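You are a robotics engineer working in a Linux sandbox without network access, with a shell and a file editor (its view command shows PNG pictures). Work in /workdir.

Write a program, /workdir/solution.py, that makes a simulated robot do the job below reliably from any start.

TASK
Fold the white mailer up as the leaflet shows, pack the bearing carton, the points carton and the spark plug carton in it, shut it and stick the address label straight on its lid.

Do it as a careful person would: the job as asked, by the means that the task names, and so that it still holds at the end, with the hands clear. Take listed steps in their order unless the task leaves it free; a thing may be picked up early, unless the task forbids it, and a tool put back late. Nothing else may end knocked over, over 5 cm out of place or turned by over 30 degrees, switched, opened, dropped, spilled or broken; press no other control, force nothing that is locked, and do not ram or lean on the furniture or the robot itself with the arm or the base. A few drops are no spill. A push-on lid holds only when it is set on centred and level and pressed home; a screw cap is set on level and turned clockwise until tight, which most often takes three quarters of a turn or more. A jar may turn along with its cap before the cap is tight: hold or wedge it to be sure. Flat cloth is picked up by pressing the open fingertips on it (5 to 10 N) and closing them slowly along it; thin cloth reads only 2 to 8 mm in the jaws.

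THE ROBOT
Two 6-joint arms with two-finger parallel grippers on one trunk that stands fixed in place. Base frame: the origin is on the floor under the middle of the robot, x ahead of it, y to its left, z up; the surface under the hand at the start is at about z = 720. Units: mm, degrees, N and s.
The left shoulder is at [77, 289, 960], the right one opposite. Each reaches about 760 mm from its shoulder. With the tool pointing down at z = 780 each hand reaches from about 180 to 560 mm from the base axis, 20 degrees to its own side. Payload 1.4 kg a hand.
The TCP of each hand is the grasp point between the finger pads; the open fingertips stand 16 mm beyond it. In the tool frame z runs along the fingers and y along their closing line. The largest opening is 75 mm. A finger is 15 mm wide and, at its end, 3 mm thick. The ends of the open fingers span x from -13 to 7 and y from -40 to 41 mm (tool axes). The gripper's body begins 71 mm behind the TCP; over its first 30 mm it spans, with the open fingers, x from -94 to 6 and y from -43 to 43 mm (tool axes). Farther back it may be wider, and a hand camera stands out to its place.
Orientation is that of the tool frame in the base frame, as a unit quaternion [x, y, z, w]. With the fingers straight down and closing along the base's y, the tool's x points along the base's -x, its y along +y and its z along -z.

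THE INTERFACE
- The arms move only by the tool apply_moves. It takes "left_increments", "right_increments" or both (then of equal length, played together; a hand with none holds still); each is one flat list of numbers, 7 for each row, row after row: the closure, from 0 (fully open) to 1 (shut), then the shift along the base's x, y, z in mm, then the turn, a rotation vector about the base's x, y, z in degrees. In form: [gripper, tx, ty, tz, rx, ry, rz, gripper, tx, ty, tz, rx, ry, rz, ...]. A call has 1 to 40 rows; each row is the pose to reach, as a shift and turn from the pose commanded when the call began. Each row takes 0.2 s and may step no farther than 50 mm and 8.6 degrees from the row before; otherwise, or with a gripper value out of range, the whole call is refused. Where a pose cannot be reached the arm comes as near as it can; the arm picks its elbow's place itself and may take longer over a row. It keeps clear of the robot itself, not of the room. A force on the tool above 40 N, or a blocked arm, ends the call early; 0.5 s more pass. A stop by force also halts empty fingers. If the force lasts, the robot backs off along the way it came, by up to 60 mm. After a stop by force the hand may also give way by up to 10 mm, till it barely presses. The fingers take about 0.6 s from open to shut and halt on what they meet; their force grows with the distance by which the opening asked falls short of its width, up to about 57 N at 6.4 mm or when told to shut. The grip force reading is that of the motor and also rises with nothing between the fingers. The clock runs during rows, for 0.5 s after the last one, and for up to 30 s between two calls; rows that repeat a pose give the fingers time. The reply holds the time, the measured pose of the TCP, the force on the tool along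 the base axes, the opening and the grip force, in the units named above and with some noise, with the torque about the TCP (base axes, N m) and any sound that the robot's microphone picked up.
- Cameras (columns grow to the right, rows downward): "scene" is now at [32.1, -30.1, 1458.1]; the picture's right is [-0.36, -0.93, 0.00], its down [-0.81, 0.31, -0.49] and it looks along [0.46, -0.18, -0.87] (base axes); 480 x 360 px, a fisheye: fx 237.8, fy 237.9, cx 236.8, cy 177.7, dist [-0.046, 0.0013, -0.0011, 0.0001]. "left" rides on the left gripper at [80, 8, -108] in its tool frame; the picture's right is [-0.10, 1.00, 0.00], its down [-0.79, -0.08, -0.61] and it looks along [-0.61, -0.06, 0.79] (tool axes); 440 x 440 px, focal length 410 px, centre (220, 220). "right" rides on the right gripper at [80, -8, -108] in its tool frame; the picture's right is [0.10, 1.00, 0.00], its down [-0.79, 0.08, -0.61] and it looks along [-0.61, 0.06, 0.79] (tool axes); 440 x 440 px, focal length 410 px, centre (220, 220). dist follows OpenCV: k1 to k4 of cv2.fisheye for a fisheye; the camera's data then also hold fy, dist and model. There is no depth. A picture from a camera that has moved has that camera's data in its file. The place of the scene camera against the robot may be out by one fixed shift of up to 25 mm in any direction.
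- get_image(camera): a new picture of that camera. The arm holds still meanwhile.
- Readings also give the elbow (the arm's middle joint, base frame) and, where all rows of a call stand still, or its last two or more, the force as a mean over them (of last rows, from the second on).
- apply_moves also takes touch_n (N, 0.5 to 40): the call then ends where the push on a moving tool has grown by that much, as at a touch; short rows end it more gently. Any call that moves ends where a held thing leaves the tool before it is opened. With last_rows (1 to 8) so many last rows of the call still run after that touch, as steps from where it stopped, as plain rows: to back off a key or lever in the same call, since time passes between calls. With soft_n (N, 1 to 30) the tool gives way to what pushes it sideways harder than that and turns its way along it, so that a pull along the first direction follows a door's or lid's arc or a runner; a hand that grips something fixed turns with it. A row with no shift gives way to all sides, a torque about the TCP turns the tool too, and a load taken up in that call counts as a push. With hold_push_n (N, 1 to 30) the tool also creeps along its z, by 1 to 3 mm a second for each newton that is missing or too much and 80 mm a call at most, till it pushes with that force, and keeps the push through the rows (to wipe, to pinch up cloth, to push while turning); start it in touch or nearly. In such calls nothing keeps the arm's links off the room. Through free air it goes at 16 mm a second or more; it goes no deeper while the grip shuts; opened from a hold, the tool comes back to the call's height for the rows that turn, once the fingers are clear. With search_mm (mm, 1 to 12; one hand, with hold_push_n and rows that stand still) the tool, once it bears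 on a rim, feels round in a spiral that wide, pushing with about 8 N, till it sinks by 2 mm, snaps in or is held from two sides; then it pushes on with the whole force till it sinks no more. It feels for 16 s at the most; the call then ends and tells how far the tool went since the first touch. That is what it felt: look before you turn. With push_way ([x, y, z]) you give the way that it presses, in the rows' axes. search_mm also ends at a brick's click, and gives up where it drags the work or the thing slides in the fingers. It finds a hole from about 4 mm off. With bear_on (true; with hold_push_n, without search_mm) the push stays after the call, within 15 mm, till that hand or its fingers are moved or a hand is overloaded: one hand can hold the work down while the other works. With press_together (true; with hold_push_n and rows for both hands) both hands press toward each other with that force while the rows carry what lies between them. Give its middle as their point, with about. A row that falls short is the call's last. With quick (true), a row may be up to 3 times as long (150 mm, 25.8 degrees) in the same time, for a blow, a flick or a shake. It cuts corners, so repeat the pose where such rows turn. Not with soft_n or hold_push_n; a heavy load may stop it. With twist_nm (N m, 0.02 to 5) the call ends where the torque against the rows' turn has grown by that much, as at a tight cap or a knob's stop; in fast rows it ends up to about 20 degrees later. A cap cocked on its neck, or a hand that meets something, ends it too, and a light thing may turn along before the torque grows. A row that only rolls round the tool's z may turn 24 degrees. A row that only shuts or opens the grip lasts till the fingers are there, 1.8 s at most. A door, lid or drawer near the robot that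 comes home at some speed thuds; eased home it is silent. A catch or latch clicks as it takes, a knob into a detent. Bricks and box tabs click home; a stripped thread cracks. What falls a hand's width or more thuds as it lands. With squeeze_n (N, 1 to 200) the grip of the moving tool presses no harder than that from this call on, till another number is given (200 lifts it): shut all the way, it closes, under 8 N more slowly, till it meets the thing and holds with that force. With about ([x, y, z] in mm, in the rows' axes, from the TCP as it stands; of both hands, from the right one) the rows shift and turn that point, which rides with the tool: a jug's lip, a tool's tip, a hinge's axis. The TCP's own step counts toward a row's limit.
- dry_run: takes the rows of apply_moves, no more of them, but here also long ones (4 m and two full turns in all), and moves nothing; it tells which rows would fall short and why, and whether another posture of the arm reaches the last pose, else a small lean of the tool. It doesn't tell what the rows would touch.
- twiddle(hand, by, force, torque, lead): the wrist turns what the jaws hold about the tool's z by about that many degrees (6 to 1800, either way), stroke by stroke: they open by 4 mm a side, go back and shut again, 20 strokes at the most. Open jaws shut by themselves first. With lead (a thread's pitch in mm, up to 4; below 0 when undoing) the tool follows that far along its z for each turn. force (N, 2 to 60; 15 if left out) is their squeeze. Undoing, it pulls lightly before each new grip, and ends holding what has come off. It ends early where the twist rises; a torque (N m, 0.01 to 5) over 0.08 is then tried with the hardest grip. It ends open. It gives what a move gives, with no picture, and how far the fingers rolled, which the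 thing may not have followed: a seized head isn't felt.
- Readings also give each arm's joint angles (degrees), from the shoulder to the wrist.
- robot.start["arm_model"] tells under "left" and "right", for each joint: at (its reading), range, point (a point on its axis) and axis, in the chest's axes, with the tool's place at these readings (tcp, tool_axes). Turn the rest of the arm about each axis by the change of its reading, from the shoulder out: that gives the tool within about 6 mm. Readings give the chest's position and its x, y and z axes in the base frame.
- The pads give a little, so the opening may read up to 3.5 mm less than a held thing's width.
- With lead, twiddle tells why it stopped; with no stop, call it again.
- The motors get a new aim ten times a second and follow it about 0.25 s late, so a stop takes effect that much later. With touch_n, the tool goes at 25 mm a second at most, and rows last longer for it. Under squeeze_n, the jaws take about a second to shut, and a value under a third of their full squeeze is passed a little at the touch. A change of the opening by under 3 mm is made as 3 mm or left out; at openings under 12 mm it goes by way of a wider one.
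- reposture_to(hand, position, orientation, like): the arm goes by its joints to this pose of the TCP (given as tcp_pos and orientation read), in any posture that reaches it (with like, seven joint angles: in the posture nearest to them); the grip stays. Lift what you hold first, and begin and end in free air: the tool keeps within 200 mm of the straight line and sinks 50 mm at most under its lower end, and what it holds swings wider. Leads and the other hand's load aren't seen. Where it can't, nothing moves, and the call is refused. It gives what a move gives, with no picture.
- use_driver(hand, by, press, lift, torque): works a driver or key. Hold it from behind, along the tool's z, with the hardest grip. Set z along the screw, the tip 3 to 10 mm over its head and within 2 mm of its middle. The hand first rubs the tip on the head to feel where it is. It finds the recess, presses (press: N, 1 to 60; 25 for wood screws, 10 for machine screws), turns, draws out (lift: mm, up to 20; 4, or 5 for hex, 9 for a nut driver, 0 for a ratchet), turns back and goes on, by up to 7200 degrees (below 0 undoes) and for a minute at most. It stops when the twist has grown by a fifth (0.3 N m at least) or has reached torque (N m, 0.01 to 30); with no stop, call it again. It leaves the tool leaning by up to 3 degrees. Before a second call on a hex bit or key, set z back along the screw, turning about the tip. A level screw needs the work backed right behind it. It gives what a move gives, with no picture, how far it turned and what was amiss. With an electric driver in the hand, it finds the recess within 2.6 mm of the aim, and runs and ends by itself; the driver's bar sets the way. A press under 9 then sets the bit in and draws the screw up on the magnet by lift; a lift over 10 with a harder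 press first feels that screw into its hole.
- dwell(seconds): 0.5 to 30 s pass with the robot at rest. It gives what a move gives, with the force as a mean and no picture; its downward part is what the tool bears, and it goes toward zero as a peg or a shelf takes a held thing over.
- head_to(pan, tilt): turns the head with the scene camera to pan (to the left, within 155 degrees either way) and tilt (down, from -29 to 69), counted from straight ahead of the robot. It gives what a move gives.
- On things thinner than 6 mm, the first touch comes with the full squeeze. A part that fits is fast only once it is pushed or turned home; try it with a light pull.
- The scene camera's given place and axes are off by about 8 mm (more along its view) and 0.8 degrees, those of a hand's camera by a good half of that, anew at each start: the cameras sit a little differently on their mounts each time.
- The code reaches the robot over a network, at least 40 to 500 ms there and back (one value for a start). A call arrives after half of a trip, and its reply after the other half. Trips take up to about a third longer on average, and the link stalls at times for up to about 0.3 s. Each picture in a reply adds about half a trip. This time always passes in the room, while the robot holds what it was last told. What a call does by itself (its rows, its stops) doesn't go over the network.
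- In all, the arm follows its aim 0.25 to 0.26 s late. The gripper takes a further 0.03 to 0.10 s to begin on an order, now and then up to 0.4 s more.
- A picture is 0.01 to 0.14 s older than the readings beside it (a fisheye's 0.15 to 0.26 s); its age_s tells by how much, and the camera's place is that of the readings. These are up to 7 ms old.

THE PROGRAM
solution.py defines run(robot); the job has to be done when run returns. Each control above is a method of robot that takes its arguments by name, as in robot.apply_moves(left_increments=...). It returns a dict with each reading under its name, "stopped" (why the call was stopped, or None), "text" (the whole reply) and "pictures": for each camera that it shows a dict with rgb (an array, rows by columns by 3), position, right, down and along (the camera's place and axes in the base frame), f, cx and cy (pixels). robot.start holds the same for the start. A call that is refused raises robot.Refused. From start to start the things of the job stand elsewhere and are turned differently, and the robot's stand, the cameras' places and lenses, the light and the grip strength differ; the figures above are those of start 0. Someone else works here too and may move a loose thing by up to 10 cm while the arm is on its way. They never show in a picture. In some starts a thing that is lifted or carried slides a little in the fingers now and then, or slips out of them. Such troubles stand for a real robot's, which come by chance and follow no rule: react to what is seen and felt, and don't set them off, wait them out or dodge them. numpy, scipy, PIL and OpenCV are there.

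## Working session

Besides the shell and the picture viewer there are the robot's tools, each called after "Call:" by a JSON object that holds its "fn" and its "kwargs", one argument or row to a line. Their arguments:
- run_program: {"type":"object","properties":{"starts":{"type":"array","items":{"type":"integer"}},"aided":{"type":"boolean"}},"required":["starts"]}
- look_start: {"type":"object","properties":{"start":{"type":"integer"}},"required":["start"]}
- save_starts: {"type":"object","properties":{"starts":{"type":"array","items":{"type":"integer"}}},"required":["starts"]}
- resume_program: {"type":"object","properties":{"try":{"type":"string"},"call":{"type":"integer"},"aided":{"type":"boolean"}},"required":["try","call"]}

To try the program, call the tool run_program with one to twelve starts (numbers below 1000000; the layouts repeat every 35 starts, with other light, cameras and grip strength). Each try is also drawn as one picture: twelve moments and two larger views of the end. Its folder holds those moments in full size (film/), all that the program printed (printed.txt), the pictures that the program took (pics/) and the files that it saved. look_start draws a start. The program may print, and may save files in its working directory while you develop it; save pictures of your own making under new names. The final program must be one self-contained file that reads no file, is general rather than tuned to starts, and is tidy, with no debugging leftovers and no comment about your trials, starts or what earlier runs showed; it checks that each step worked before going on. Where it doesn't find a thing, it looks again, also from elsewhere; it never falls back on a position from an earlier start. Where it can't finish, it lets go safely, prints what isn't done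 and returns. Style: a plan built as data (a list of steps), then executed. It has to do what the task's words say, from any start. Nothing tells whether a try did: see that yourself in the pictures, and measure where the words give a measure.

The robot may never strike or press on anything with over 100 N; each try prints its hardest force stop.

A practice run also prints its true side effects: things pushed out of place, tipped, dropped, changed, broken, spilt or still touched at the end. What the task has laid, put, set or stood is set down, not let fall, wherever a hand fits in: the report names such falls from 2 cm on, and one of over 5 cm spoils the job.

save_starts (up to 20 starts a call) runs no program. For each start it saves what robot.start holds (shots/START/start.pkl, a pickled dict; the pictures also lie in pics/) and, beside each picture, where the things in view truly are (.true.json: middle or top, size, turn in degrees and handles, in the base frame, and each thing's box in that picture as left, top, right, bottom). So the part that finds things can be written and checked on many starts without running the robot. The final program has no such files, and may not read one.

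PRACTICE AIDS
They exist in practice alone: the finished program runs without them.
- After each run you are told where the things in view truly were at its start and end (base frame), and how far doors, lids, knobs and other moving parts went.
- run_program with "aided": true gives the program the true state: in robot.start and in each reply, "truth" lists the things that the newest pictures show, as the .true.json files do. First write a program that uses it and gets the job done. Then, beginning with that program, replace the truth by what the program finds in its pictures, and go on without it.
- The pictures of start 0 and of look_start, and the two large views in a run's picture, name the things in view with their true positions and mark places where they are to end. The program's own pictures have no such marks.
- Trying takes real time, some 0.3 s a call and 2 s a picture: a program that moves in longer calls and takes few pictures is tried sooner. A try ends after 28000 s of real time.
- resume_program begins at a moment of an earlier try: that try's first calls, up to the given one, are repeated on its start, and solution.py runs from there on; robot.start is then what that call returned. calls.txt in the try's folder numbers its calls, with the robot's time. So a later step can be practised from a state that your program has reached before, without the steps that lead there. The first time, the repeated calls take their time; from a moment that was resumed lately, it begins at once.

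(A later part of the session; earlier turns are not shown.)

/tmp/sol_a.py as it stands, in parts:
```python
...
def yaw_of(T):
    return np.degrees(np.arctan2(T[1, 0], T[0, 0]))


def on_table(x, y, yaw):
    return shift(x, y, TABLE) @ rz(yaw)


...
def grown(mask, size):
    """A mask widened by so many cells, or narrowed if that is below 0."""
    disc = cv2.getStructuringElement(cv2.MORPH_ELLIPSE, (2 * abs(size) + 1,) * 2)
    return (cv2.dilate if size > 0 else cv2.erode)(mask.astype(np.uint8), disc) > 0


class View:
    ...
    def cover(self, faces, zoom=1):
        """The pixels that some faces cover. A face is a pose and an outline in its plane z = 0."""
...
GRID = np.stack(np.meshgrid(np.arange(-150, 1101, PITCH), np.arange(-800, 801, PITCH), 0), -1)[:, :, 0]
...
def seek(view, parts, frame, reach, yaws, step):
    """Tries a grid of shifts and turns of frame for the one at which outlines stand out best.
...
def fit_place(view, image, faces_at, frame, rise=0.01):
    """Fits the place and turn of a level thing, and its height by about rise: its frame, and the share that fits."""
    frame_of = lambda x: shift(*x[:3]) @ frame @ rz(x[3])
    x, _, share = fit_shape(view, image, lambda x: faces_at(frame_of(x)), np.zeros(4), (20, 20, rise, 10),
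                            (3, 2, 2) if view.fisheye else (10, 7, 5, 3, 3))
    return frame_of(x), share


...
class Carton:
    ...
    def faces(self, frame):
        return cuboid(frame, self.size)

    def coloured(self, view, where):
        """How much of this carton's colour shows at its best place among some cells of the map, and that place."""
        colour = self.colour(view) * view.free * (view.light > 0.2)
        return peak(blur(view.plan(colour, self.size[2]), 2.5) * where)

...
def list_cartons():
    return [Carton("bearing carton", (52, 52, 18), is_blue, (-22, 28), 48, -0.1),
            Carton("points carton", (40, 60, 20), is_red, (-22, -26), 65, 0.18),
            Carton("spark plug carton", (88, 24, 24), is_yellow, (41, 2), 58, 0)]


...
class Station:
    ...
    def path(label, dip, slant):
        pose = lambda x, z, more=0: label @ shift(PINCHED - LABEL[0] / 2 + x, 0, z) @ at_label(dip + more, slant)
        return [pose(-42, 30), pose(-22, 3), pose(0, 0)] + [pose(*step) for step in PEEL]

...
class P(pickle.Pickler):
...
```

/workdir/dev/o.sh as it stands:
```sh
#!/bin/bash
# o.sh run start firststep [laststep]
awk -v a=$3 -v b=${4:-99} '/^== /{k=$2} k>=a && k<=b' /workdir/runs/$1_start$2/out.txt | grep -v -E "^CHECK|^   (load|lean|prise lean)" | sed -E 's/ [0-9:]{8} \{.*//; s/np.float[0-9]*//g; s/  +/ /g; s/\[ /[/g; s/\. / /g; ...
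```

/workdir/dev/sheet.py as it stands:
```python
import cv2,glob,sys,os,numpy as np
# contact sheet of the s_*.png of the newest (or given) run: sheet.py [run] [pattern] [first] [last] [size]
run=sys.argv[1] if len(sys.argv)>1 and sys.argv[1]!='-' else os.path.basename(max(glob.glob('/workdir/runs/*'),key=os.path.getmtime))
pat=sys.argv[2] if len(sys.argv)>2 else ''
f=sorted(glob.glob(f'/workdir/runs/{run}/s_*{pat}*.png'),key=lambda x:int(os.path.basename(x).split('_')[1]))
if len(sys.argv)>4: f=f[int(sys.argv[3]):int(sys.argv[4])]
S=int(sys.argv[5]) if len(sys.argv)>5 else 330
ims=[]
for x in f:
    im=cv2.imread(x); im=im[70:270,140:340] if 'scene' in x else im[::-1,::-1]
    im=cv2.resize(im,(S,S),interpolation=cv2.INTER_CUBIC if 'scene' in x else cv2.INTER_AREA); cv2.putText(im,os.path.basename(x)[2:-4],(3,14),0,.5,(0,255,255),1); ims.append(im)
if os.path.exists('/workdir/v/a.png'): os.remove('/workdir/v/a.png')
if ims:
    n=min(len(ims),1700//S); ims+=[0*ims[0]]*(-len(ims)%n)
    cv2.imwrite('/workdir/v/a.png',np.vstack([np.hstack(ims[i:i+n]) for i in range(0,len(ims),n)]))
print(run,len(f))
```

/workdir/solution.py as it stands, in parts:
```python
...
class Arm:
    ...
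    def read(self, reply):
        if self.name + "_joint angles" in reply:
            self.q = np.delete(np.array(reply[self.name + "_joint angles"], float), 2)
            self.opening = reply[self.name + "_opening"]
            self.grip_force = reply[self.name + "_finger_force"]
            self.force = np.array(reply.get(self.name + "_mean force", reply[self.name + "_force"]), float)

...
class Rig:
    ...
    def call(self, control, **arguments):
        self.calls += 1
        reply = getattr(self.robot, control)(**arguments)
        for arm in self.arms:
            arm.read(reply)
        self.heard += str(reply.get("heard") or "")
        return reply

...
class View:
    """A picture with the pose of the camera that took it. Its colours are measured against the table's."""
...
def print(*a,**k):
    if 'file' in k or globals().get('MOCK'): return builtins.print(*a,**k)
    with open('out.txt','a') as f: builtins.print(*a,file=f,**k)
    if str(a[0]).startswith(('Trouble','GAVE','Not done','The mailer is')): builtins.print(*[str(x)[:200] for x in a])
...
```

```bash
cd /workdir; ls runs/103_start22/v_10[0-4]*; cat > dev/pv.py <<'E'
"""pv.py run call... : logged views with the true cartons drawn in"""
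import sys,pickle,glob,numpy as np,cv2
src=open('/workdir/solution.py').read(); G={'__name__':'sol'}; exec(compile(src,'solution.py','exec'),G); globals().update({k:v for k,v in G.items() if not k.startswith('__') and k!='print'})
def load(run,n):
    f=glob.glob('/workdir/runs/%s/v_%04d_*.pkl'%(run,int(n)))[0]; d=pickle.load(open(f,'rb')); v=View(d['picture']); v.pose=d['pose']
    v.free=np.unpackbits(d['free'])[:v.rgb.shape[0]*v.rgb.shape[1]].reshape(v.rgb.shape[:2]).astype(np.float32); return v,d
if __name__=='__main__':
    ims=[]
    for n in sys.argv[2:]:
        v,d=load(sys.argv[1],n); im=np.ascontiguousarray(v.rgb[...,::-1]).astype(np.uint8); k=2 if im.shape[0]==360 else 1.5
        im=cv2.resize(im,None,fx=k,fy=k,interpolation=cv2.INTER_CUBIC)
        if k==2: im=im[30:690]
        for nm,t in d['truth'].items():
            if 'carton' in nm or 'label' in nm or nm=='white mailer': print(n,nm,t['centre'],t.get('yaw'),t.get('tilt'))
        ims.append(im[:660])
    cv2.imwrite('/workdir/v/a.png',np.hstack(ims))
E
python3 dev/pv.py 103_start22 1019 1040; grep -E "^\[10[0-4]" runs/103_start22/out.txt | head; python3 - <<'E'
import pickle
d=pickle.load(open('/workdir/runs/103_start22/v_1040_scene.pkl','rb'))
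print({k[13:]:round(t['now']) for k,t in d['truth'].items() if 'now' in t}); print(d['angles'])
E
```

```text
runs/103_start22/v_1012_scene.pkl
runs/103_start22/v_1019_left.pkl
runs/103_start22/v_1040_scene.pkl
1019 white mailer [446.0, 66.0, 721.0] -90.0 0
1019 bearing carton [509.0, 510.0, 729.0] -103.0 0
1019 points carton [431.0, -325.0, 730.0] -90.0 0
1019 spark plug carton [391.0, 482.0, 732.0] -160.0 0
1019 address label [526.0, -206.0, 795.0] -95.0 0
1040 white mailer [446.0, 66.0, 721.0] -90.0 0
1040 bearing carton [399.0, 244.0, 741.0] -179.0 3
1040 points carton [431.0, -325.0, 730.0] -90.0 0
1040 spark plug carton [391.0, 482.0, 732.0] -160.0 0
1040 address label [526.0, -206.0, 795.0] -95.0 0
[1012] at [436.  65.] -90.1 share 0.97 err [-9.7 -1.4 -0.1]
[1040] at [436.  65.] -90.2 share 0.97 err [-9.7 -1.2 -0.2]
{'left inner wall': 100, 'left wall top': 80, 'left lid wing': 0, 'front wall': 90, 'back wall': 90, 'lid': 0, 'tuck flap': 0, 'right inner wall': 98, 'right wall top': 81, 'right outer wall': 90}
{'right inner': np.float64(96.0), 'left inner': np.float64(96.0), 'front': np.float64(88.41028042764576), 'left front ear': np.float64(91.92793716939897), 'right front ear': np.float64(84.42837375945089), 'left wing': np.float64(1.9608991748334865), 'back': np.float64(89.52759015941362), 'lid': np.float64(0.9544547640089125), 'left back ear': np.float64(101.00913644633272), 'right back ear': np.float64(84.48531280281264), 'left outer': np.float64(88.72459646947748), 'left top': np.float64(78.95936229221743), 'right outer': np.float64(89.86721507916887), 'right top': np.float64(79.89597566142984)}
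```

View /workdir/v/a.png

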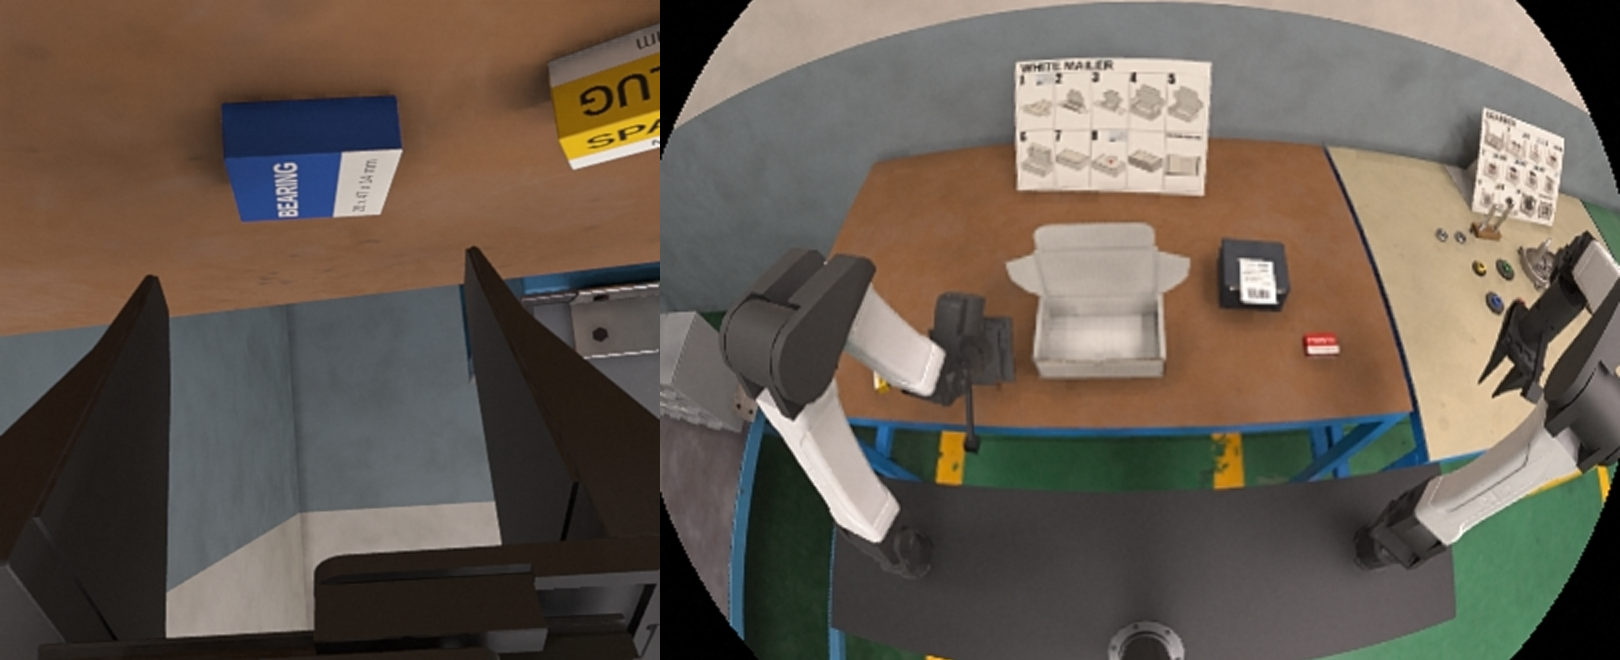

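```bash
cd /workdir; W=200 dev/o.sh 103 26 13 14 | head -24; ls runs/103_start26/v_1[0-2]*left* runs/103_start26/v_1[0-2]*right* | tr '\n' ' '; echo; W=200 dev/o.sh 103 34 15 15 | head -24;  ls runs/103_start34/v_1[1-4]*left* | tr '\n' ' '
```

```text
== 13 pack the bearing carton
[898] at [395 98] -88.2 share 0.96 err [3 -4.3 -0.2]
[901] at [395 97] -88.2 share 0.93 err [3.1 -4.5 -0.2]
[927] at [439 -3] -89.8 share 0.92 err [1.5 -5.7 0.2]
 close look bearing carton [-5.4 -4 -0.3] 11.2 ((0.807548), (1.0))
 gripped 11 51.8 11.0
 [952] STOP stopped in row 16 (left hand): the held thing left the tool; the commanded pose is now the measured one
 stop dev ('l', array([0.9, -1.6, 1.3, -1.3, 0.8, 0.9]), array([9., 2]), array([12., 31., 131., -19., 104., 14])) ('r', array([0.3, -1.7, -0.1, 0.7, -0.3, 1.3]), array([9., 2]), array([-50., 8., 105.,
[956] at [438 -3] -90.0 share 0.91 err [1.1 -5.6 -0 ]
Trouble as I tried to pack the bearing carton: the bearing carton isn't in the fingers.
[960] trouble l [-176.2 -42.7 31.1] F[-0.2 1.7 -0.8] w0 | bW=90 fW=90 LfE=90 LinW=99 Llidwing=0 LoutW=90 LWtop=80 lid=0 RinW=94 RWtop=85 tuck=-1 | [437, 3, 721] yaw -90 tilt 0
[972] at [438 -2] -90.1 share 0.92 err [1.2 -5.4 -0.1]
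 close look bearing carton [-6.3 -4.9 0.2] 12.6 ((0.81986934), (1.0))
 gripped 11 51.8 11.3
[997] at [439 -2] -89.9 share 0.93 err [1.6 -5.4 0.1] Rtop=79/85
[1015] set l [-24.3 21.5 8.3] F[0.2 -0.1 1 ] w59 g0 
[1019] at [439 -3] -89.7 share 0.93 err [2.1 -5.8 0.3]
== 14 pack the points carton
[1022] at [439 -3] -89.9 share 0.91 err [1.7 -5.5 0.1]
Trouble as I tried to pack the points carton: the points carton isn't where it was.
[1032] trouble r [438.9 -5.8 71.6] F[-0.2 -1.7 0.1] w75 | bW=90 fW=90 lid=0 RinW=94 Rlidwing=0 RWtop=85 | [437, 3, 721] yaw -90 tilt 0
[1044] at [439 -3] -89.9 share 0.91 err [1.6 -5.6 0.1]
Trouble as I tried to pack the points carton: the points carton isn't where it was.
[1054] trouble r [439.5 -4.7 73.5] F[-0.1 -2.4 0.2] w75 | bW=90 fW=90 lid=0 RinW=94 Rlidwing=0 RWtop=85 | [437, 3, 721] yaw -90 tilt 0
runs/103_start26/v_1028_right.pkl runs/103_start26/v_1050_right.pkl runs/103_start26/v_1073_right.pkl runs/103_start26/v_1096_right.pkl runs/103_start26/v_1116_right.pkl 
== 15 pack the spark plug carton
[1193] at [440 1] -89.9 share 0.93 err [-9.8 -3.5 0.1]
 close look spark plug carton [-4.6 -0.5 4.9] -1.2 ((0.5304426), (0.7697841726618705))
 gripped 11 23.3 14.4
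 [1216] STOP stopped in row 13 (left hand): the held thing left the tool; the commanded pose is now the measured one
 stop dev ('l', array([1.4, 1 , -0.7, -1 , 1.6, 2.8]), array([8., 2]), array([3., 20., 138., -4., 85., -14])) ('r', array([-0.1, 1 , -1 , 0.9, 0.2, -0.5]), array([2., 1]), array([-49., 9., 102., 67., 
[1220] at [440 1] -89.9 share 0.92 err [-9.8 -3.5 0.1]
Trouble as I tried to pack the spark plug carton: the spark plug carton isn't in the fingers.
[1224] trouble l [-174 -36.1 35.6] F[-0.8 -0.7 0.9] w0 | bW=90 fW=90 LinW=98 Llidwing=0 LoutW=90 LWtop=81 lid=0 RinW=97 RWtop=82 tuck=0 | [450, 5, 721] yaw -90 tilt 0
[1236] at [440 1] -89.8 share 0.92 err [-9.8 -3.6 0.2]
Trouble as I tried to pack the spark plug carton: the spark plug carton isn't where it was.
[1247] trouble l [-315.6 -103 70.4] F[-0.4 -1.6 0.3] w74 | bW=90 fW=90 LinW=98 Llidwing=0 LoutW=90 LWtop=81 lid=0 RinW=97 RWtop=82 tuck=0 | [450, 5, 721] yaw -90 tilt 0
[1259] at [441 1] -89.9 share 0.94 err [-9.5 -3.6 0.1]
Trouble as I tried to pack the spark plug carton: the spark plug carton isn't where it was.
[1270] trouble l [-315 -104.9 69.7] F[-0.4 0.9 -1.1] w74 | bW=90 fW=90 LinW=98 Llidwing=0 LoutW=90 LWtop=81 lid=0 RinW=97 RWtop=82 tuck=0 | [450, 5, 721] yaw -90 tilt 0
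[1282] at [440 1] -89.9 share 0.94 err [-9.5 -3.6 0.1]
Trouble as I tried to pack the spark plug carton: the spark plug carton isn't where it was.
[1293] trouble l [-314.6 -103 70.6] F[-0.2 0.2 -0.8] w74 | bW=90 fW=90 LinW=98 Llidwing=0 LoutW=90 LWtop=81 lid=0 RinW=97 RWtop=82 tuck=0 | [450, 5, 721] yaw -90 tilt 0
[1305] at [441 1] -89.9 share 0.94 err [-9.5 -3.6 0.1]
Trouble as I tried to pack the spark plug carton: the spark plug carton isn't where it was.
[1316] trouble l [-313.9 -100.1 70.9] F[-0.2 -0.1 -1.6] w74 | bW=90 fW=90 LinW=98 Llidwing=0 LoutW=90 LWtop=81 lid=0 RinW=97 RWtop=82 tuck=0 | [450, 5, 721] yaw -90 tilt 0
GAVE UP pack the spark plug carton
[1330] failed | | [450, 5, 721] yaw -90 tilt 0
runs/103_start34/v_1200_left.pkl runs/103_start34/v_1243_left.pkl runs/103_start34/v_1266_left.pkl runs/103_start34/v_1289_left.pkl runs/103_start34/v_1312_left.pkl ls: cannot access 'runs/103_start26/v_1[0-2]*left*': No such file or directory
```

```bash
cd /workdir; python3 dev/pv.py 103_start26 1022 1028 ; cp v/a.png v/b.png; python3 dev/pv.py 103_start34 1200 1243 1236; python3 -c "
import cv2,numpy as np
a=cv2.imread('/workdir/v/a.png'); b=cv2.imread('/workdir/v/b.png'); b=np.pad(b,((0,0),(0,a.shape[1]-b.shape[1]),(0,0))); cv2.imwrite('/workdir/v/a.png',cv2.resize(np.vstack([b,a]),None,fx=.7,fy=.7,interpolation=cv2.INTER_AREA))"; sed -n '1,110p' src/c_see.py
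```

```text
1022 white mailer [437.0, 3.0, 721.0] -90.0 0
1022 bearing carton [461.0, 26.0, 732.0] 1.0 0
1022 points carton [427.0, -455.0, 730.0] -11.0 0
1022 spark plug carton [418.0, 346.0, 732.0] 0.0 0
1022 address label [411.0, -348.0, 795.0] -74.0 0
1022 label feeder [448.0, -337.0, 757.0] -74.0 0
1028 white mailer [437.0, 3.0, 721.0] -90.0 0
1028 bearing carton [461.0, 26.0, 732.0] 1.0 0
1028 points carton [427.0, -455.0, 730.0] -11.0 0
1028 spark plug carton [418.0, 346.0, 732.0] 0.0 0
1028 address label [411.0, -348.0, 795.0] -74.0 0
1028 label feeder [448.0, -337.0, 757.0] -74.0 0
1200 white mailer [450.0, 5.0, 721.0] -90.0 0
1200 bearing carton [482.0, 25.0, 732.0] -180.0 0
1200 points carton [428.0, 25.0, 733.0] 90.0 0
1200 spark plug carton [350.0, 360.0, 732.0] -40.0 0
1200 address label [550.0, -326.0, 795.0] -59.0 0
1200 label feeder [583.0, -306.0, 757.0] -59.0 0
1243 white mailer [450.0, 5.0, 721.0] -90.0 0
1243 bearing carton [482.0, 25.0, 732.0] -180.0 0
1243 points carton [428.0, 25.0, 733.0] 90.0 0
1243 spark plug carton [380.0, 298.0, 732.0] -24.0 0
1243 address label [550.0, -326.0, 795.0] -59.0 0
1236 white mailer [450.0, 5.0, 721.0] -90.0 0
1236 bearing carton [482.0, 25.0, 732.0] -180.0 0
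1236 points carton [428.0, 25.0, 733.0] 90.0 0
1236 spark plug carton [380.0, 298.0, 732.0] -24.0 0
1236 address label [550.0, -326.0, 795.0] -59.0 0
1236 label feeder [583.0, -306.0, 757.0] -59.0 0
# ---------------------------------------------------------------- pictures

def sample(image, uv):
    return map_coordinates(image, [uv[..., 1], uv[..., 0]], order=1, cval=0.0)


def blur(image, sigma):
    return cv2.GaussianBlur(np.asarray(image, np.float32), (0, 0), sigma)


def grown(mask, size):
    """A mask widened by so many cells, or narrowed if that is below 0."""
    disc = cv2.getStructuringElement(cv2.MORPH_ELLIPSE, (2 * abs(size) + 1,) * 2)
    return (cv2.dilate if size > 0 else cv2.erode)(mask.astype(np.uint8), disc) > 0


class View:
    """A picture with the pose of the camera that took it. Its colours are measured against the table's."""

    def __init__(self, picture):
        self.pose = pose_of(picture["position"], picture["right"], picture["down"], picture["along"])
        self.focal = np.array([picture["f"], picture.get("fy", picture["f"])])
        self.centre = np.array([picture["cx"], picture["cy"]]) - 0.5
        self.fisheye = [] if picture.get("dist") is None else list(picture["dist"])
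        #@ self.rgb=picture["rgb"]
        r, g, b = rgb = np.moveaxis(blur(picture["rgb"], 0.7) + 3, 2, 0)
        brown = (1.6 * b < r) & (r < 2.7 * b) & (1.2 * g < r) & (r < 1.75 * g) & (g > 50)
        r, g, b = rgb / np.float32(np.median(rgb[:, brown], 1) if brown.sum() > 2000 else (125, 85, 60))[:, None, None]
        self.light, self.red, self.blue = g, np.log(r / g), np.log(b / g)
        self.card = (b - r) / 1.4                               # 1 on white card, 0 on the table
        self.foreign = np.minimum(np.hypot(self.red, self.blue) / 0.42, 1)
        self.free = np.ones_like(g)                             # 0 where the picture tells nothing

    def project(self, points, pose=None):
        p = apply(inv(self.pose if pose is None else pose), points)
        if not self.fisheye:
            return p[..., :2] / np.maximum(p[..., 2:], 1.0) * self.focal + self.centre
        radius = np.maximum(np.hypot(p[..., 0], p[..., 1]), 1e-9)
        angle = np.arctan2(radius, p[..., 2])
        bent = angle * np.polyval([*self.fisheye[::-1], 1], angle ** 2)
        return p[..., :2] * (bent / radius)[..., None] * self.focal + self.centre

    def plan(self, image, height=0.0):
        """An image of this view as it falls on the map's grid at a height over the table."""
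        uv = self.project(GRID + (TABLE + height) * UP).astype(np.float32)
        return cv2.remap(np.asarray(image, np.float32), uv[..., 0], uv[..., 1], cv2.INTER_LINEAR)

    def hide(self, middles, radii):
        """Marks what lies behind some balls as not seen."""
        self.free = self.free.copy()
        for middle, radius in zip(middles, radii):
            ray = middle - self.pose[:3, 3]
            if ray @ self.pose[:3, 2] > 20:
                across = unit(np.cross(ray, self.pose[:3, 0]))
                ring = [cos(a) * across + sin(a) * np.cross(unit(ray), across) for a in range(0, 360, 30)]
                cv2.fillConvexPoly(self.free, self.project(middle + (radius + 6) * np.array(ring)).round().astype(np.int32), 0)

    def cover(self, faces, zoom=1):
        """The pixels that some faces cover. A face is a pose and an outline in its plane z = 0."""
        mask = np.zeros(np.multiply(self.free.shape, zoom), np.uint8)
        for T, polygon in faces:
            ring = np.c_[polygon, np.zeros(len(polygon))]
            ring = np.linspace(ring, np.roll(ring, -1, 0), 3, endpoint=False, axis=1).reshape(-1, 3)
            uv = np.clip((self.project(apply(T, ring)) + 0.5) * zoom - 0.5, -9000, 9000)
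            cv2.fillPoly(mask, [np.round(uv * 8).astype(np.int32)], 1, shift=3)
        return mask


PITCH = 5.0
GRID = np.stack(np.meshgrid(np.arange(-150, 1101, PITCH), np.arange(-800, 801, PITCH), 0), -1)[:, :, 0]


def cell(points):
    """The map's column and row of points."""
    return (np.asarray(points)[..., :2] - GRID[0, 0, :2]) / PITCH


def peak(plan):
    """The highest value on a map, and its place."""
    return plan.max(), GRID.reshape(-1, 3)[plan.argmax()]


def rectangle(length, width):
    return mirrored([(length / 2, -width / 2), (length / 2, width / 2)])


def cuboid(T, size):
    """The faces of a block that stands with the middle of its foot at T."""
    x, y, z = size
    T = T @ shift(z=z / 2)
    return [(T @ facing @ shift(z=s * depth / 2), outline) for s in (-1, 1) for facing, depth, outline in (
        (rz(0), z, rectangle(x, y)), (rx(90), y, rectangle(x, z)), (ry(90), x, rectangle(z, y)))]


def edge_points(polygon, step=4.0):
    """Points along a counter-clockwise outline in the plane z = 0, and the outward normals there."""
    corners = np.c_[polygon, np.zeros(len(polygon))]
    runs = np.roll(corners, -1, 0) - corners
    counts = (np.linalg.norm(runs, axis=1) / step).astype(int)
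    shares = np.concatenate([(np.arange(count) + 0.5) / count for count in counts if count])
    corners, runs = np.repeat(corners, counts, 0), np.repeat(runs, counts, 0)
    return corners + shares[:, None] * runs, unit(np.cross(runs, UP))


def placed_edges(poses, points, normals):
    """Edge points, their normals and their tangents, each taken to the base frame by its pose."""
    turned = lambda vectors: (poses[..., :3, :3] @ vectors[..., None])[..., 0]
    return turned(points) + poses[..., :3, 3], turned(normals), turned(np.cross(UP, normals))
```

View /workdir/v/a.png

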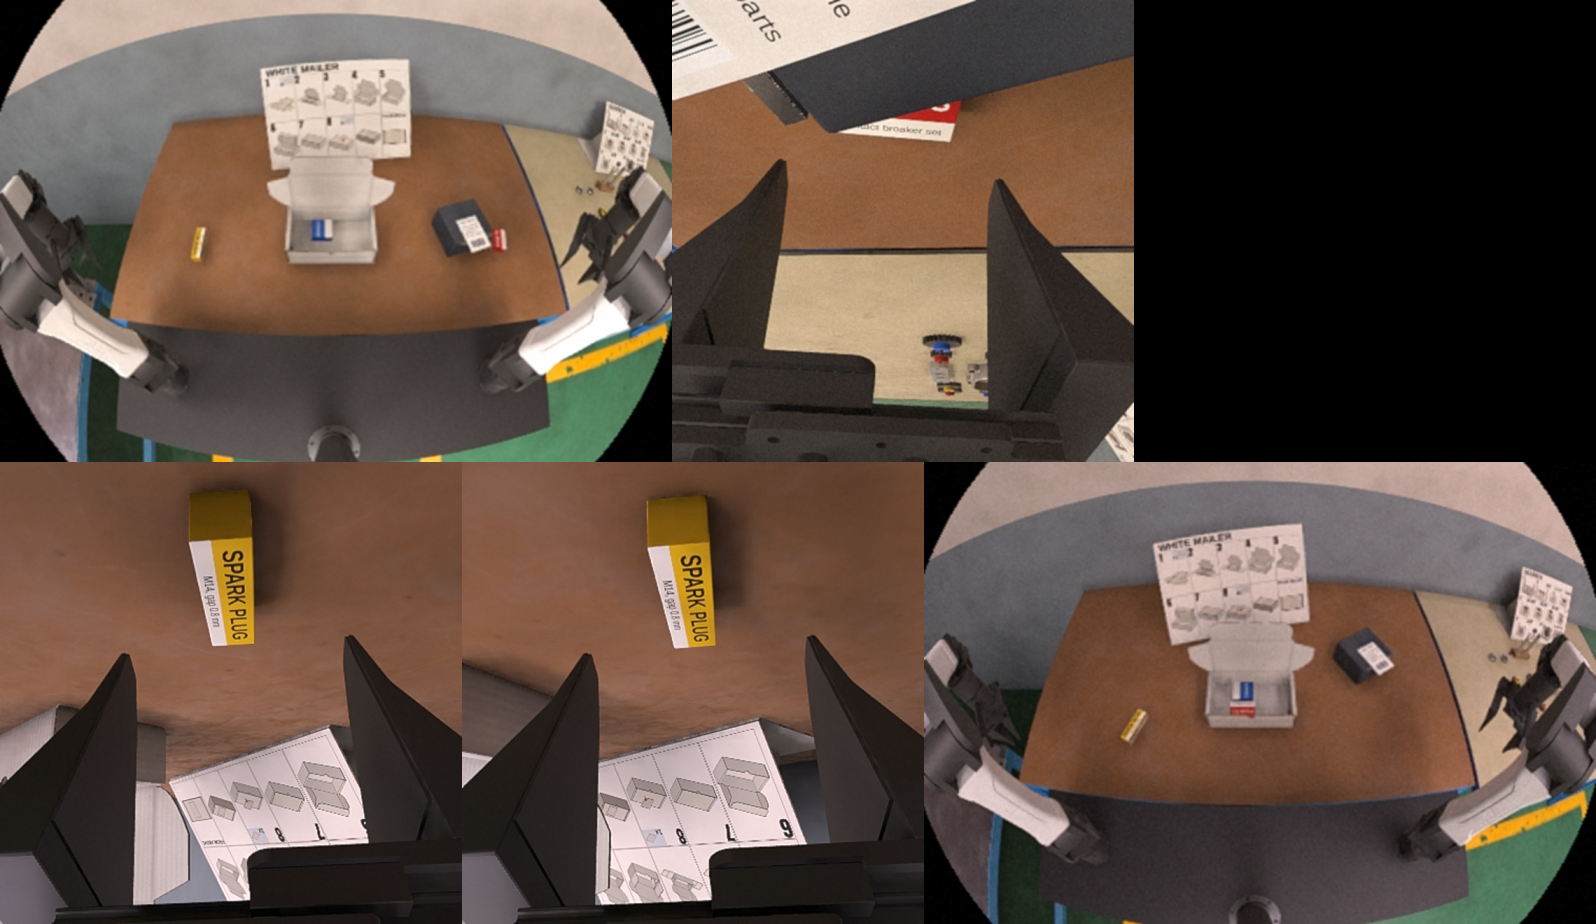

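```bash
cd /workdir; sed -n '110,256p' src/c_see.py
```

```text
def seen_edges(view, points, normals, tangents):
    """The pixels of edge points, and the way outward across the edge there."""
    uv = view.project(points)
    across, along = (unit(view.project(points + way) - uv + 1e-9) for way in (normals, tangents))
    return uv, unit(across - along * (across * along).sum(1, keepdims=True) + 1e-9)


def outline(view, faces, step=4.0):
    """The edge points that lie on the faces' common outline in a view: their faces' numbers, the points, their normals."""
    edges = [edge_points(polygon, step) for _, polygon in faces]
    numbers = np.repeat(np.arange(len(faces)), [len(points) for points, _ in edges])
    points, normals = (np.vstack(part) for part in zip(*edges))
    uv, across = seen_edges(view, *placed_edges(np.array([T for T, _ in faces])[numbers], points, normals))
    mask = view.cover(faces, 3)
    outside = np.all([map_coordinates(mask, 3 * (uv + d * across).T[::-1] + 1, order=0, cval=1) == 0 for d in (0.6, 1.8, 3)], 0)
    return numbers[outside], points[outside], normals[outside]


def seek(view, parts, frame, reach, yaws, step):
    """Tries a grid of shifts and turns of frame for the one at which outlines stand out best.

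    Each part is an image and a function that gives, for a frame, faces that are bright in it.
    """
    pixels = step * view.focal[0] / np.linalg.norm(frame[:3, 3] - view.pose[:3, 3])
    parts = [(blur(image, 0.7 * pixels), faces_at) for image, faces_at in parts]
    line = np.arange(-int(reach / step), int(reach / step) + 1) * step
    shifts, best = np.array([(x, y, 0) for x in line for y in line]), (-np.inf, frame)
    for yaw in yaws:
        scores = np.zeros(len(shifts))
        for image, faces_at in parts:
            faces = faces_at(frame @ rz(yaw))
            numbers, points, normals = outline(view, faces, 2 * step)
            edges = placed_edges(np.array([T for T, _ in faces])[numbers], points, normals)
            uv, across = view.project(edges[0] + shifts[:, None]), 1.3 * pixels * seen_edges(view, *edges)[1]
            fall = (sample(image, uv - across) - sample(image, uv + across)) * sample(view.free, uv + across)
            scores += fall.sum(1) / max(len(points), 1)
        if scores.max() > best[0]:
            best = scores.max(), shift(*shifts[scores.argmax()]) @ frame @ rz(yaw)
    return best[1]


def find_edges(view, image, edges, reach):
    """Seeks, across each edge, the steepest outward fall of image: which are found, where, and the way across."""
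    uv, across = seen_edges(view, *edges)
    offsets = np.arange(-reach - 1, reach + 1.01, 0.25)
    line = uv[:, None] + across[:, None] * offsets[:, None]
    profile = sample(image, line)
    fall = profile[:, :-8] - profile[:, 8:]
    best = fall.argmax(1)
    found = (fall.max(1) > 0.15) & (sample(view.free, line).min(1) > 0.99) & (best > 0) & (best < fall.shape[1] - 1)
    return found, uv + across * offsets[4:-4][best][:, None], across


def fit_shape(view, image, faces_at, x, spread, reaches):
    """Fits the parameters x of faces_at(x), which may move by about spread, to the outline in an image.

    Gives the parameters, the information on them and the share of the visible outline that fits.
    """
    prior, spread = np.array(x, float), np.array(spread, float)
    for reach in reaches:
        numbers, points, normals = outline(view, faces_at(x))
        edges_at = lambda x: placed_edges(np.array([T for T, _ in faces_at(x)])[numbers], points, normals)
        found, seen, across = find_edges(view, image, edges_at(x), reach)
        if found.sum() < 12:
            return prior, np.zeros((len(x), len(x))), 0.0
        misses = lambda x: ((view.project(edges_at(x)[0][found]) - seen[found]) * across[found]).sum(1)
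        slope = (np.array([misses(x + d) for d in np.eye(len(x)) * 0.01]) - misses(x)).T / 0.01
        for _ in range(3):
            miss = misses(x)
            weight = 1 / (1 + (miss / (0.25 * reach)) ** 2)
            information = slope.T @ (weight[:, None] * slope)
            x = x - np.linalg.solve(information + np.diag(spread ** -2), slope.T @ (weight * miss) + (x - prior) / spread ** 2)
    uv, across = seen_edges(view, *edges_at(x))
    visible = np.minimum(*(sample(view.free, uv + d * across) for d in (-reach - 1, reach + 1))) > 0.99
    return x, information, (np.abs(misses(x)) < 0.5 * reach).sum() / max(visible.sum(), 1)


def fit_place(view, image, faces_at, frame, rise=0.01):
    """Fits the place and turn of a level thing, and its height by about rise: its frame, and the share that fits."""
    frame_of = lambda x: shift(*x[:3]) @ frame @ rz(x[3])
    x, _, share = fit_shape(view, image, lambda x: faces_at(frame_of(x)), np.zeros(4), (20, 20, rise, 10),
                            (3, 2, 2) if view.fisheye else (10, 7, 5, 3, 3))
    return frame_of(x), share


# ---------------------------------------------------------------- finding things

BLANK = mirrored([
    (0, -111.5), (4, -112.3), (7.2, -114.5), (9.3, -118), (10, -122.3), (99.5, -122.3), (100, -120.5), (133, -118),
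    (157.6, -104.1), (157.6, -68), (153.7, -64.3), (153.7, -63.3), (165, -63.3), (165, -59), (230.3, -56), (230.3, -44),
    (233, -43), (233, -22), (230.3, -21), (230.3, 21), (233, 22), (233, 43), (230.3, 44), (230.3, 56), (165, 59.2),
    (165, 63.3), (153.7, 63.3), (153.7, 64.3), (157.6, 68), (157.6, 104.3), (133, 118.7), (101, 120.8), (100, 122.4),
    (97, 123.5), (101, 126.7), (109, 130.6), (115.3, 135.3), (121.7, 141.5), (133.6, 157), (144.2, 176), (144.2, 217.7),
    (94, 235.2), (93.5, 242.5), (87.8, 242.5), (87.8, 277), (86.3, 283.5), (82, 290), (76, 294.8), (68, 297.3), (0, 297.3)])
LABEL, FEEDER = (90, 60), (118, 120, 75)


def blank_faces(frame):
    return [(frame @ shift(z=CARD), BLANK)]


def label_faces(frame):
    """The label's frame lies at its middle; x runs from its free end into the feeder."""
    return [(frame, rectangle(*LABEL))]


def feeder_faces(frame):
    return cuboid(frame @ shift(37.5, 0, -FEEDER[2]), FEEDER)


def find_blank(view):
    """The flat blank's frame from a scene picture, and the share of its outline that is seen there."""
    plan = view.plan(np.clip(4 * view.card - 1, 0, 1))
    half, best = 66, (-np.inf,)
    for yaw in range(-180, 180, 4):
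        inside = np.zeros((2 * half + 1,) * 2, np.float32)
        corners = np.array(BLANK) @ rz(yaw)[:2, :2].T / PITCH + half
        cv2.fillPoly(inside, [np.round(corners * 8).astype(np.int32)], 1.0, shift=3)
        score, place = peak(cv2.filter2D(plan, -1, blur(inside, 0.8) - blur(inside, 3), borderType=cv2.BORDER_CONSTANT))
        best = max(best, (score, *place[:2], yaw))
    frame = fit_place(view, view.card, blank_faces, on_table(*best[1:]))[0]
    return frame, fit_place(view, view.card, blank_faces, frame, 25.0)[1]


def match_blank(view, frame, search):
    """Where the blank seems to lie for this view's camera pose: its frame, the information on it, the share seen."""
    pivot = view.pose[:3, 3] + view.pose[:3, 2] * (TABLE - view.pose[2, 3]) / min(view.pose[2, 2], -0.5)
    pivot, rest = shift(*pivot), shift(*-pivot) @ frame
    pivot = seek(view, [(np.clip(3 * view.card - 0.5, 0, 1), lambda T: blank_faces(T @ rest))], pivot, search,
                 np.arange(-int(search / 7.5), int(search / 7.5) + 1) * 1.5, 3.0)
    x, _, _ = fit_shape(view, view.card, lambda x: blank_faces(pivot @ nudge(x) @ rest), np.zeros(6), (50, 50, 30, 8, 8, 8),
                        (4, 3, 3, 2, 2) if view.fisheye else (14, 10, 7, 5, 3, 2, 2))
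    frame = pivot @ nudge(x) @ rest
    _, information, share = fit_shape(view, view.card, lambda x: blank_faces(frame @ nudge(x)), np.zeros(6), np.ones(6), (2,))
    return frame, information, share


def find_table(view):
    """The cells of the map that belong to the table."""
    bare = grown(view.plan(view.foreign < 0.45) > 0.5, -3)
    _, labels, sizes, _ = cv2.connectedComponentsWithStats(bare.astype(np.uint8))
    parts = [k for k in range(1, len(sizes)) if sizes[k, 4] > 600 and 150 < GRID[labels == k][:, 0].mean() < 850]
    hull = cv2.convexHull(np.argwhere(np.isin(labels, parts))[:, ::-1].astype(np.int32))
    return grown(cv2.fillConvexPoly(np.zeros(bare.shape, np.uint8), hull, 1), 3)
```

```bash
cd /workdir; cat > /tmp/t1.py <<'E'
import sys; sys.path.insert(0,'/workdir/dev'); from pv import *
c=list_cartons()[2]; ims=[]
for n in (1200,1243):
    v,d=load('103_start34',n); t=d['truth'][c.name]; P=on_table(t['centre'][0]-10,t['centre'][1]-3,t['yaw'])
    where=np.linalg.norm(GRID-P[:3,3]*(1,1,0),axis=2)<70
    score,place=c.coloured(v,where); print(score,place,P[:3,3])
    f=seek(v,[(v.foreign,c.faces)],on_table(*place[:2],0),30,range(0,180,10),2.5); print(f[:3,3],yaw_of(f),t['yaw'])
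    g,share=fit_place(v,v.foreign,c.faces,f); print(g[:3,3],yaw_of(g),share)
    im=cv2.cvtColor((v.foreign*255).astype(np.uint8),cv2.COLOR_GRAY2BGR)
    for F,col in ((P,(0,255,0)),(g,(0,0,255))):
        m=v.cover(c.faces(F))>0; im[m&~grown(m,-1)]=col
    ims.append(im)
cv2.imwrite('/workdir/v/a.png',np.hstack(ims))
E
python3 /tmp/t1.py
```

```text
0.5304426 [310. 390.   0.] [340. 357. 720.]
[340. 360. 720.] 140.0 -40.0
[342.7 358.1 720. ] 139.71574327020969 0.7697841726618705
0.5497675 [330. 315.   0.] [370. 295. 720.]
[360. 300. 720.] 160.0 -24.0
[364.8 299.1 720. ] 155.92581040119745 0.4295774647887324
```

View /workdir/v/a.png

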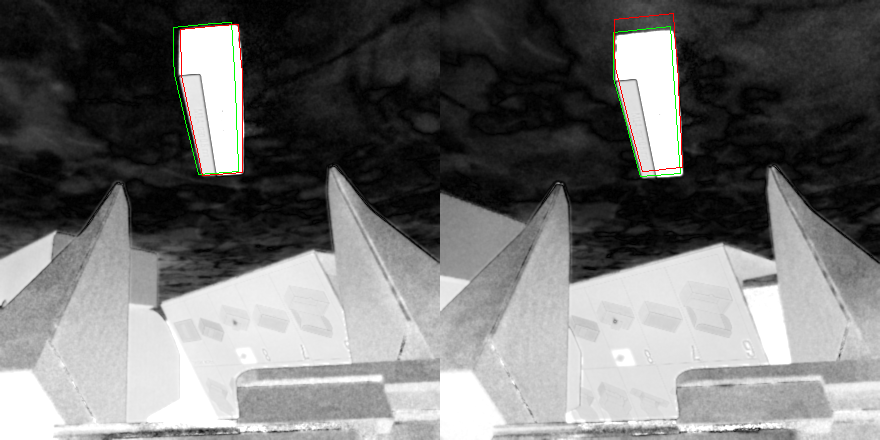

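```bash
cd /workdir; W=170 dev/o.sh 103 10 19 19 | sed -E 's/bW=/b/; s/fW=/f/; s/Llidwing=/Lw/; s/Rlidwing=/Rw/' | head -44; W=170 dev/o.sh 103 10 16 18 | grep -E "flap done|let go| at " | cut -c1-150; ls runs/103_start10/s_* | tail -22 | tr '\n' ' '
```

```text
== 19 shut the lid
[1354] at [436 -2] -88.1 share 0.84 err [-12 -2.2 0.9] Lwing=153/103 lid=8/-1 LbE=110/90
[1364] before r [-22 66.4 218.5] F[0.6 -2.7 -0.7] w58 g0 b89 f90 Lw103 lid=-1 tuck=53 [448,0,721] -89
[1365] t58 r [-23.2 66.2 207.8] F[-0.2 1.3 0.2] w58 g0 b89 f90 Lw103 lid=0 tuck=58 [448,0,721] -89
[1366] t60 r [-24.5 57.6 205.6] F[-1.7 2.9 0.3] w58 g0 b90 f90 Lw103 lid=3 tuck=62 [448,0,721] -89
[1368] t62 r [-23.9 45.3 203 ] F[-0.8 2.9 1.9] w58 g0 b91 f90 Lw103 lid=7 tuck=62 [448,0,721] -89
[1369] t66 r [-22.4 35.7 197.8] F[-0.4 3.1 1.9] w58 g0 b91 f90 Lw103 lid=8 tuck=71 [448,0,721] -89
[1370] t71 r [-22.3 25.1 188.5] F[-0.4 2.7 1.9] w58 g0 b91 f90 Lw103 lid=12 tuck=81 [448,0,721] -89
[1371] t77 r [-21.7 25.4 183.1] F[1.5 -1.3 1.9] w58 g0 b91 f90 Lw103 lid=12 tuck=83 [448,0,721] -89
[1372] t83 r [-21.5 23.2 175.4] F[0.9 -1.6 2.7] w58 g0 b91 f90 Lw103 lid=14 tuck=89 [448,0,721] -89
[1373] t89 r [-21.2 19.5 167 ] F[1 -3.3 2.8] w55 g0 b91 f90 Lw103 lid=15 tuck=94 [448,0,721] -89
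[1374] t95 r [-20.7 20.4 162.2] F[1.8 -3.1 3 ] w55 g0 b91 f90 Lw103 lid=16 tuck=98 [448,0,721] -89
[1375] t101 r [-24.1 20.3 156.9] F[1.7 -3.8 2.9] w51 g0 b91 f90 Lw103 lid=11 tuck=106 [448,0,721] -89
[1376] t107 r [-25.2 23.9 156 ] F[1.1 -4.2 3.2] w48 g1 b91 f90 Lw103 lid=10 tuck=110 [448,0,721] -89
[1378] t113 r [-25.8 27.6 154.1] F[1.3 -2.7 4.2] w45 g3 b91 f90 Lw103 lid=10 tuck=115 [448,0,721] -89
[1380] t113 r [-25.8 22.9 150.3] F[1 -3 3.2] w45 g2 b91 f90 Lw103 lid=14 tuck=115 [448,0,721] -89
[1384] backed l [-26.5 69.9 39.4] F[0.4 3.8 -1.2] w0 g42 b91 f90 Lw103 lid=20 tuck=116 [448,0,721] -89
[1384] r [-26.3 17.1 152.9] F[0.4 -1.4 6.5] w34 g17 
[1385] a20 r [-26.9 9 150.5] F[-2.2 0.6 8.1] w34 g12 b91 f90 Lw103 lid=24 tuck=115 [448,0,721] -89
[1386] a27 r [-26.1 -1.2 142.8] F[-2 0.3 7.7] w34 g11 b91 f90 Lw103 lid=31 tuck=115 [448,0,721] -89
[1387] a33 r [-25.3 -10.1 134.4] F[-2.4 -0.7 7.3] w34 g11 b91 f90 Lw103 lid=37 tuck=115 [448,0,721] -89
[1388] a40 r [-25 -18.9 125.5] F[-3.2 -1.8 5.7] w34 g10 b91 f90 Lw103 lid=44 tuck=115 [448,0,721] -89
[1389] a46 r [-24.9 -24.9 118.1] F[-1.7 -3.1 5.2] w34 g9 b91 f90 Lw103 lid=49 tuck=115 [448,0,721] -89
 [1390] STOP stopped in row 3 (right hand): the held thing left the tool; the commanded pose is now the measured one
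 stop dev ('l', array([0.9, -1.6, 1.6, 5.2, -2.9, 0.2]), array([31., 6]), array([17., 66., 62., 33., 47., 23])) ('r', array([-1.5, 0.5, 0.1, -2.7, 7.2, -2 ]), array([37.,
[1391] a53 r [-21.3 -27.2 111.5] F[-1.4 -5.6 5.2] w34 g2 b91 f90 Lw103 lid=53 tuck=115 [449,0,721] -88
[1392] a59 r [-21.8 -33.2 98.6] F[-2 -5.3 4.4] w33 g3 b91 f90 Lw103 lid=62 tuck=115 [449,0,721] -88
[1394] a66 r [-21.5 -37 87.1] F[-0.8 -7 4.6] w33 g4 b91 f90 Lw103 lid=68 tuck=115 [450,0,721] -88
[1396] turned r [-21.9 -36.3 91.2] F[-0.4 -3 2.4] w34 g6 b91 f90 Lw103 lid=69 tuck=105 [450,0,721] -88
[1397] p69 r [-17 -50.4 87.1] F[-0.1 2.6 1.2] w62 g0 b91 f89 Lw103 lid=67 tuck=103 [431,-2,721] -81
[1398] p73 r [-20.3 -48.7 84 ] F[-0.1 2.1 1 ] w62 g0 b91 f89 Lw103 lid=67 tuck=103 [430,-2,721] -81
[1400] p78 r [-21.8 -49.4 78.9] F[1.7 1.2 4.2] w62 g1 b91 f89 Lw103 lid=70 tuck=102 [430,-2,721] -81
[1401] p84 r [-23.1 -50.1 74.2] F[2.7 0.2 9.7] w62 g0 b91 f89 Lw103 lid=74 tuck=101 [430,-2,721] -81
[1402] p90 r [-23.5 -49.9 74.5] F[9 -2.3 20.3] w61 g0 b91 f90 Lw103 lid=74 tuck=102 [430,-2,721] -81
Trouble as I tried to shut the lid: the lid doesn't go down.
[1406] trouble l [-24.2 59.7 47.3] F[-0.3 0.5 -0.4] w0 r [-24.4 -50.1 74.6] F[8.5 -2.3 19.3] w61 | b91 f91 LfE=90 Lw103 LoutW=90 LWtop=81 lid=74 RoutW=90 RWtop
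[1420] at [419 -5] -80.9 share 0.53 f=97/90 Lwing=153/103 lid=9/72 Rtop=76/84 tuck=47/102
[1424] at [419 -5] -80.8 share 0.53 
Trouble as I tried to shut the lid: the mailer isn't seen as it should be.
[1428] trouble | 
[1442] at [419 -5] -80.8 share 0.54 f=97/90 lid=9/72 Rtop=76/84 tuck=47/102
[1446] at [419 -6] -80.9 share 0.56 
Trouble as I tried to shut the lid: the mailer has been moved.
[1450] trouble | 
[1120] at [438 1] -89.7 share 0.94 err [-11.2 -0.3 0.3]
[1123] at [438 1] -89.7 share 0.96 err [-11.5 -0.2 0.3]
[1134] at [438 -0] -89.5 share 0.96 err [-11.3 -0.2 0.5]
[1165] let go l [-123.6 -10.4 189.5] F[0.3 1.7 -0.9] w24 g0 bW=89 fW=90 Llidwing=62 lid=0 Rlidwing=0 tuck=-1 [448,0,721] -90
[1196] flap done l [-131.6 31.4 129.3] F[0.9 -2.9 0.8] w72 g0 Llidwing=104 LWtop=81 Rlidwing=0 [448,0,721] -90
[1204] at [437 -1] -89.6 share 0.91 err [-10.6 -0.9 0.4] Lwing=139/104 LbE=110/90
[1208] at [437 -1] -89.6 share 0.92 err [-10.8 -0.9 0.4]
[1211] at [437 -0] -89.6 share 0.93 err [-10.7 -0.2 0.4] Lwing=142/104 LbE=110/90 Rtop=78/84
[1225] at [437 -1] -89.6 share 0.93 err [-10.6 -0.1 0.4] Lwing=143/103 LbE=110/90
[1256] let go r [126.9 -10.4 187.8] F[-0.7 1.9 -0.2] w24 g0 bW=89 fW=90 Llidwing=103 lid=0 Rlidwing=62 [448,-1,721] -89
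[1286] flap done r [133.3 31 127.3] F[-0.8 -2.1 0.4] w72 g0 Llidwing=103 LWtop=81 Rlidwing=103 RWtop=84 [447,-1,721] -90
[1294] at [434 -2] -89.5 share 0.92 err [-12.9 -0.7 0.5] Lwing=147/103 Rtop=77/84 Rwing=106/103
[1297] at [434 -2] -89.6 share 0.92 err [-13 -0.6 0.4] Lwing=147/103 LbE=110/90
[1311] at [434 -2] -89.5 share 0.92 err [-13.1 -0 0.5] Lwing=148/103 LbE=110/90
[1342] let go r [79.7 15.1 241.6] F[0.5 2 0.1] w24 g0 bW=89 fW=90 Llidwing=103 lid=-1 Rlidwing=103 tuck=53 [448,0,721] -89
[1350] at [436 -0] -88.1 share 0.85 err [-12 -0 0.9] Lwing=151/103 lid=2 Rtop=77/84 tuck=46
runs/103_start10/s_1364_before_right.png runs/103_start10/s_1368_t62_right.png runs/103_start10/s_1378_t113_right.png runs/103_start10/s_1380_t113_right.png runs/103_start10/s_1384_backed_left.png runs/103_start10/s_1394_a66_right.png runs/103_start10/s_1396_turned_right.png runs/103_start10/s_1400_p78_right.png runs/103_start10/s_1404_trouble_scene.png runs/103_start10/s_1405_trouble_left.png runs/103_start10/s_1406_trouble_right.png runs/103_start10/s_1426_trouble_scene.png runs/103_start10/s_1427_trouble_left.png runs/103_start10/s_1428_trouble_right.png runs/103_start10/s_1448_trouble_scene.png runs/103_start10/s_1449_trouble_left.png runs/103_start10/s_1450_trouble_right.png runs/103_start10/s_1462_failed_scene.png runs/103_start10/s_1463_failed_left.png runs/103_start10/s_1464_failed_right.png runs/103_start10/s_616_ears_scene.png runs/103_start10/s_809_ears_scene.png 
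```

```bash
cd /workdir; python3 dev/sheet.py 103_start10 "" -15 -9 400; awk '$1>=1392 && $1<=1403' runs/103_start10/moves.txt | cut -c1-230
```

```text
103_start10 6
1392 r want[-24. -30. 101.] miss[ 2. -4. -2.] push[ 1.1  6.3 -3.1] w33 g3 dq[-1. -0.  0. -4.  6. -2.] l want[-26.  68.  46.] miss[2. 4. 0.] push[-1.5 -4.9  2.6] w0 g41 dq[ 1. -1.  1.  7. -3.  0.]
1393 r want[-24. -34.  90.] miss[ 2. -3. -3.] push[ 1.   6.7 -2.2] w33 g4 dq[-1.  1. -0. -4.  6. -2.] l want[-26.  68.  46.] miss[2. 4. 1.] push[-1.7 -5.4  2.5] w0 g42 dq[ 1. -1.  1.  7. -3.  0.]
1395 r want[-24. -38.  94.] miss[ 2.  1. -3.] push[-0.   0.7 -3.5] w34 g6 dq[-1.  2. -0.  3. -0.  1.] l want[-26.  68.  46.] miss[1. 3. 2.] push[ 0.  -1.5  0. ] w0 g42 dq[ 1. -0.  0.  2.  0. -0.]
1397 r want[-24. -52.  90.] miss[ 7.  2. -3.] push[ 1.1 -0.8 -0.8] w62 g0 dq[ 0. -1.  1.  1. -0.  1.]
1398 r want[-24. -54.  84.] miss[4. 6. 0.] push[ 0.4 -0.9 -0.8] w62 g0 dq[ 1. -0.  1.  1. -1.  1.]
1399 r want[-24. -56.  75.] miss[2. 7. 4.] push[-0.  -1.1 -0.8] w62 g1 dq[ 1.  2.  1.  1. -1.  1.]
1401 r want[-24. -58.  65.] miss[1. 8. 9.] push[-0.6 -1.2 -1.4] w62 g0 dq[ 1.  2.  2.  0. -1.  0.]
1402 r want[-24. -58.  55.] miss[ 0.  8. 20.] push[-1.6 -0.8 -3.2] w61 g0 dq[ 2.  4.  2. -1. -0. -0.]
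```

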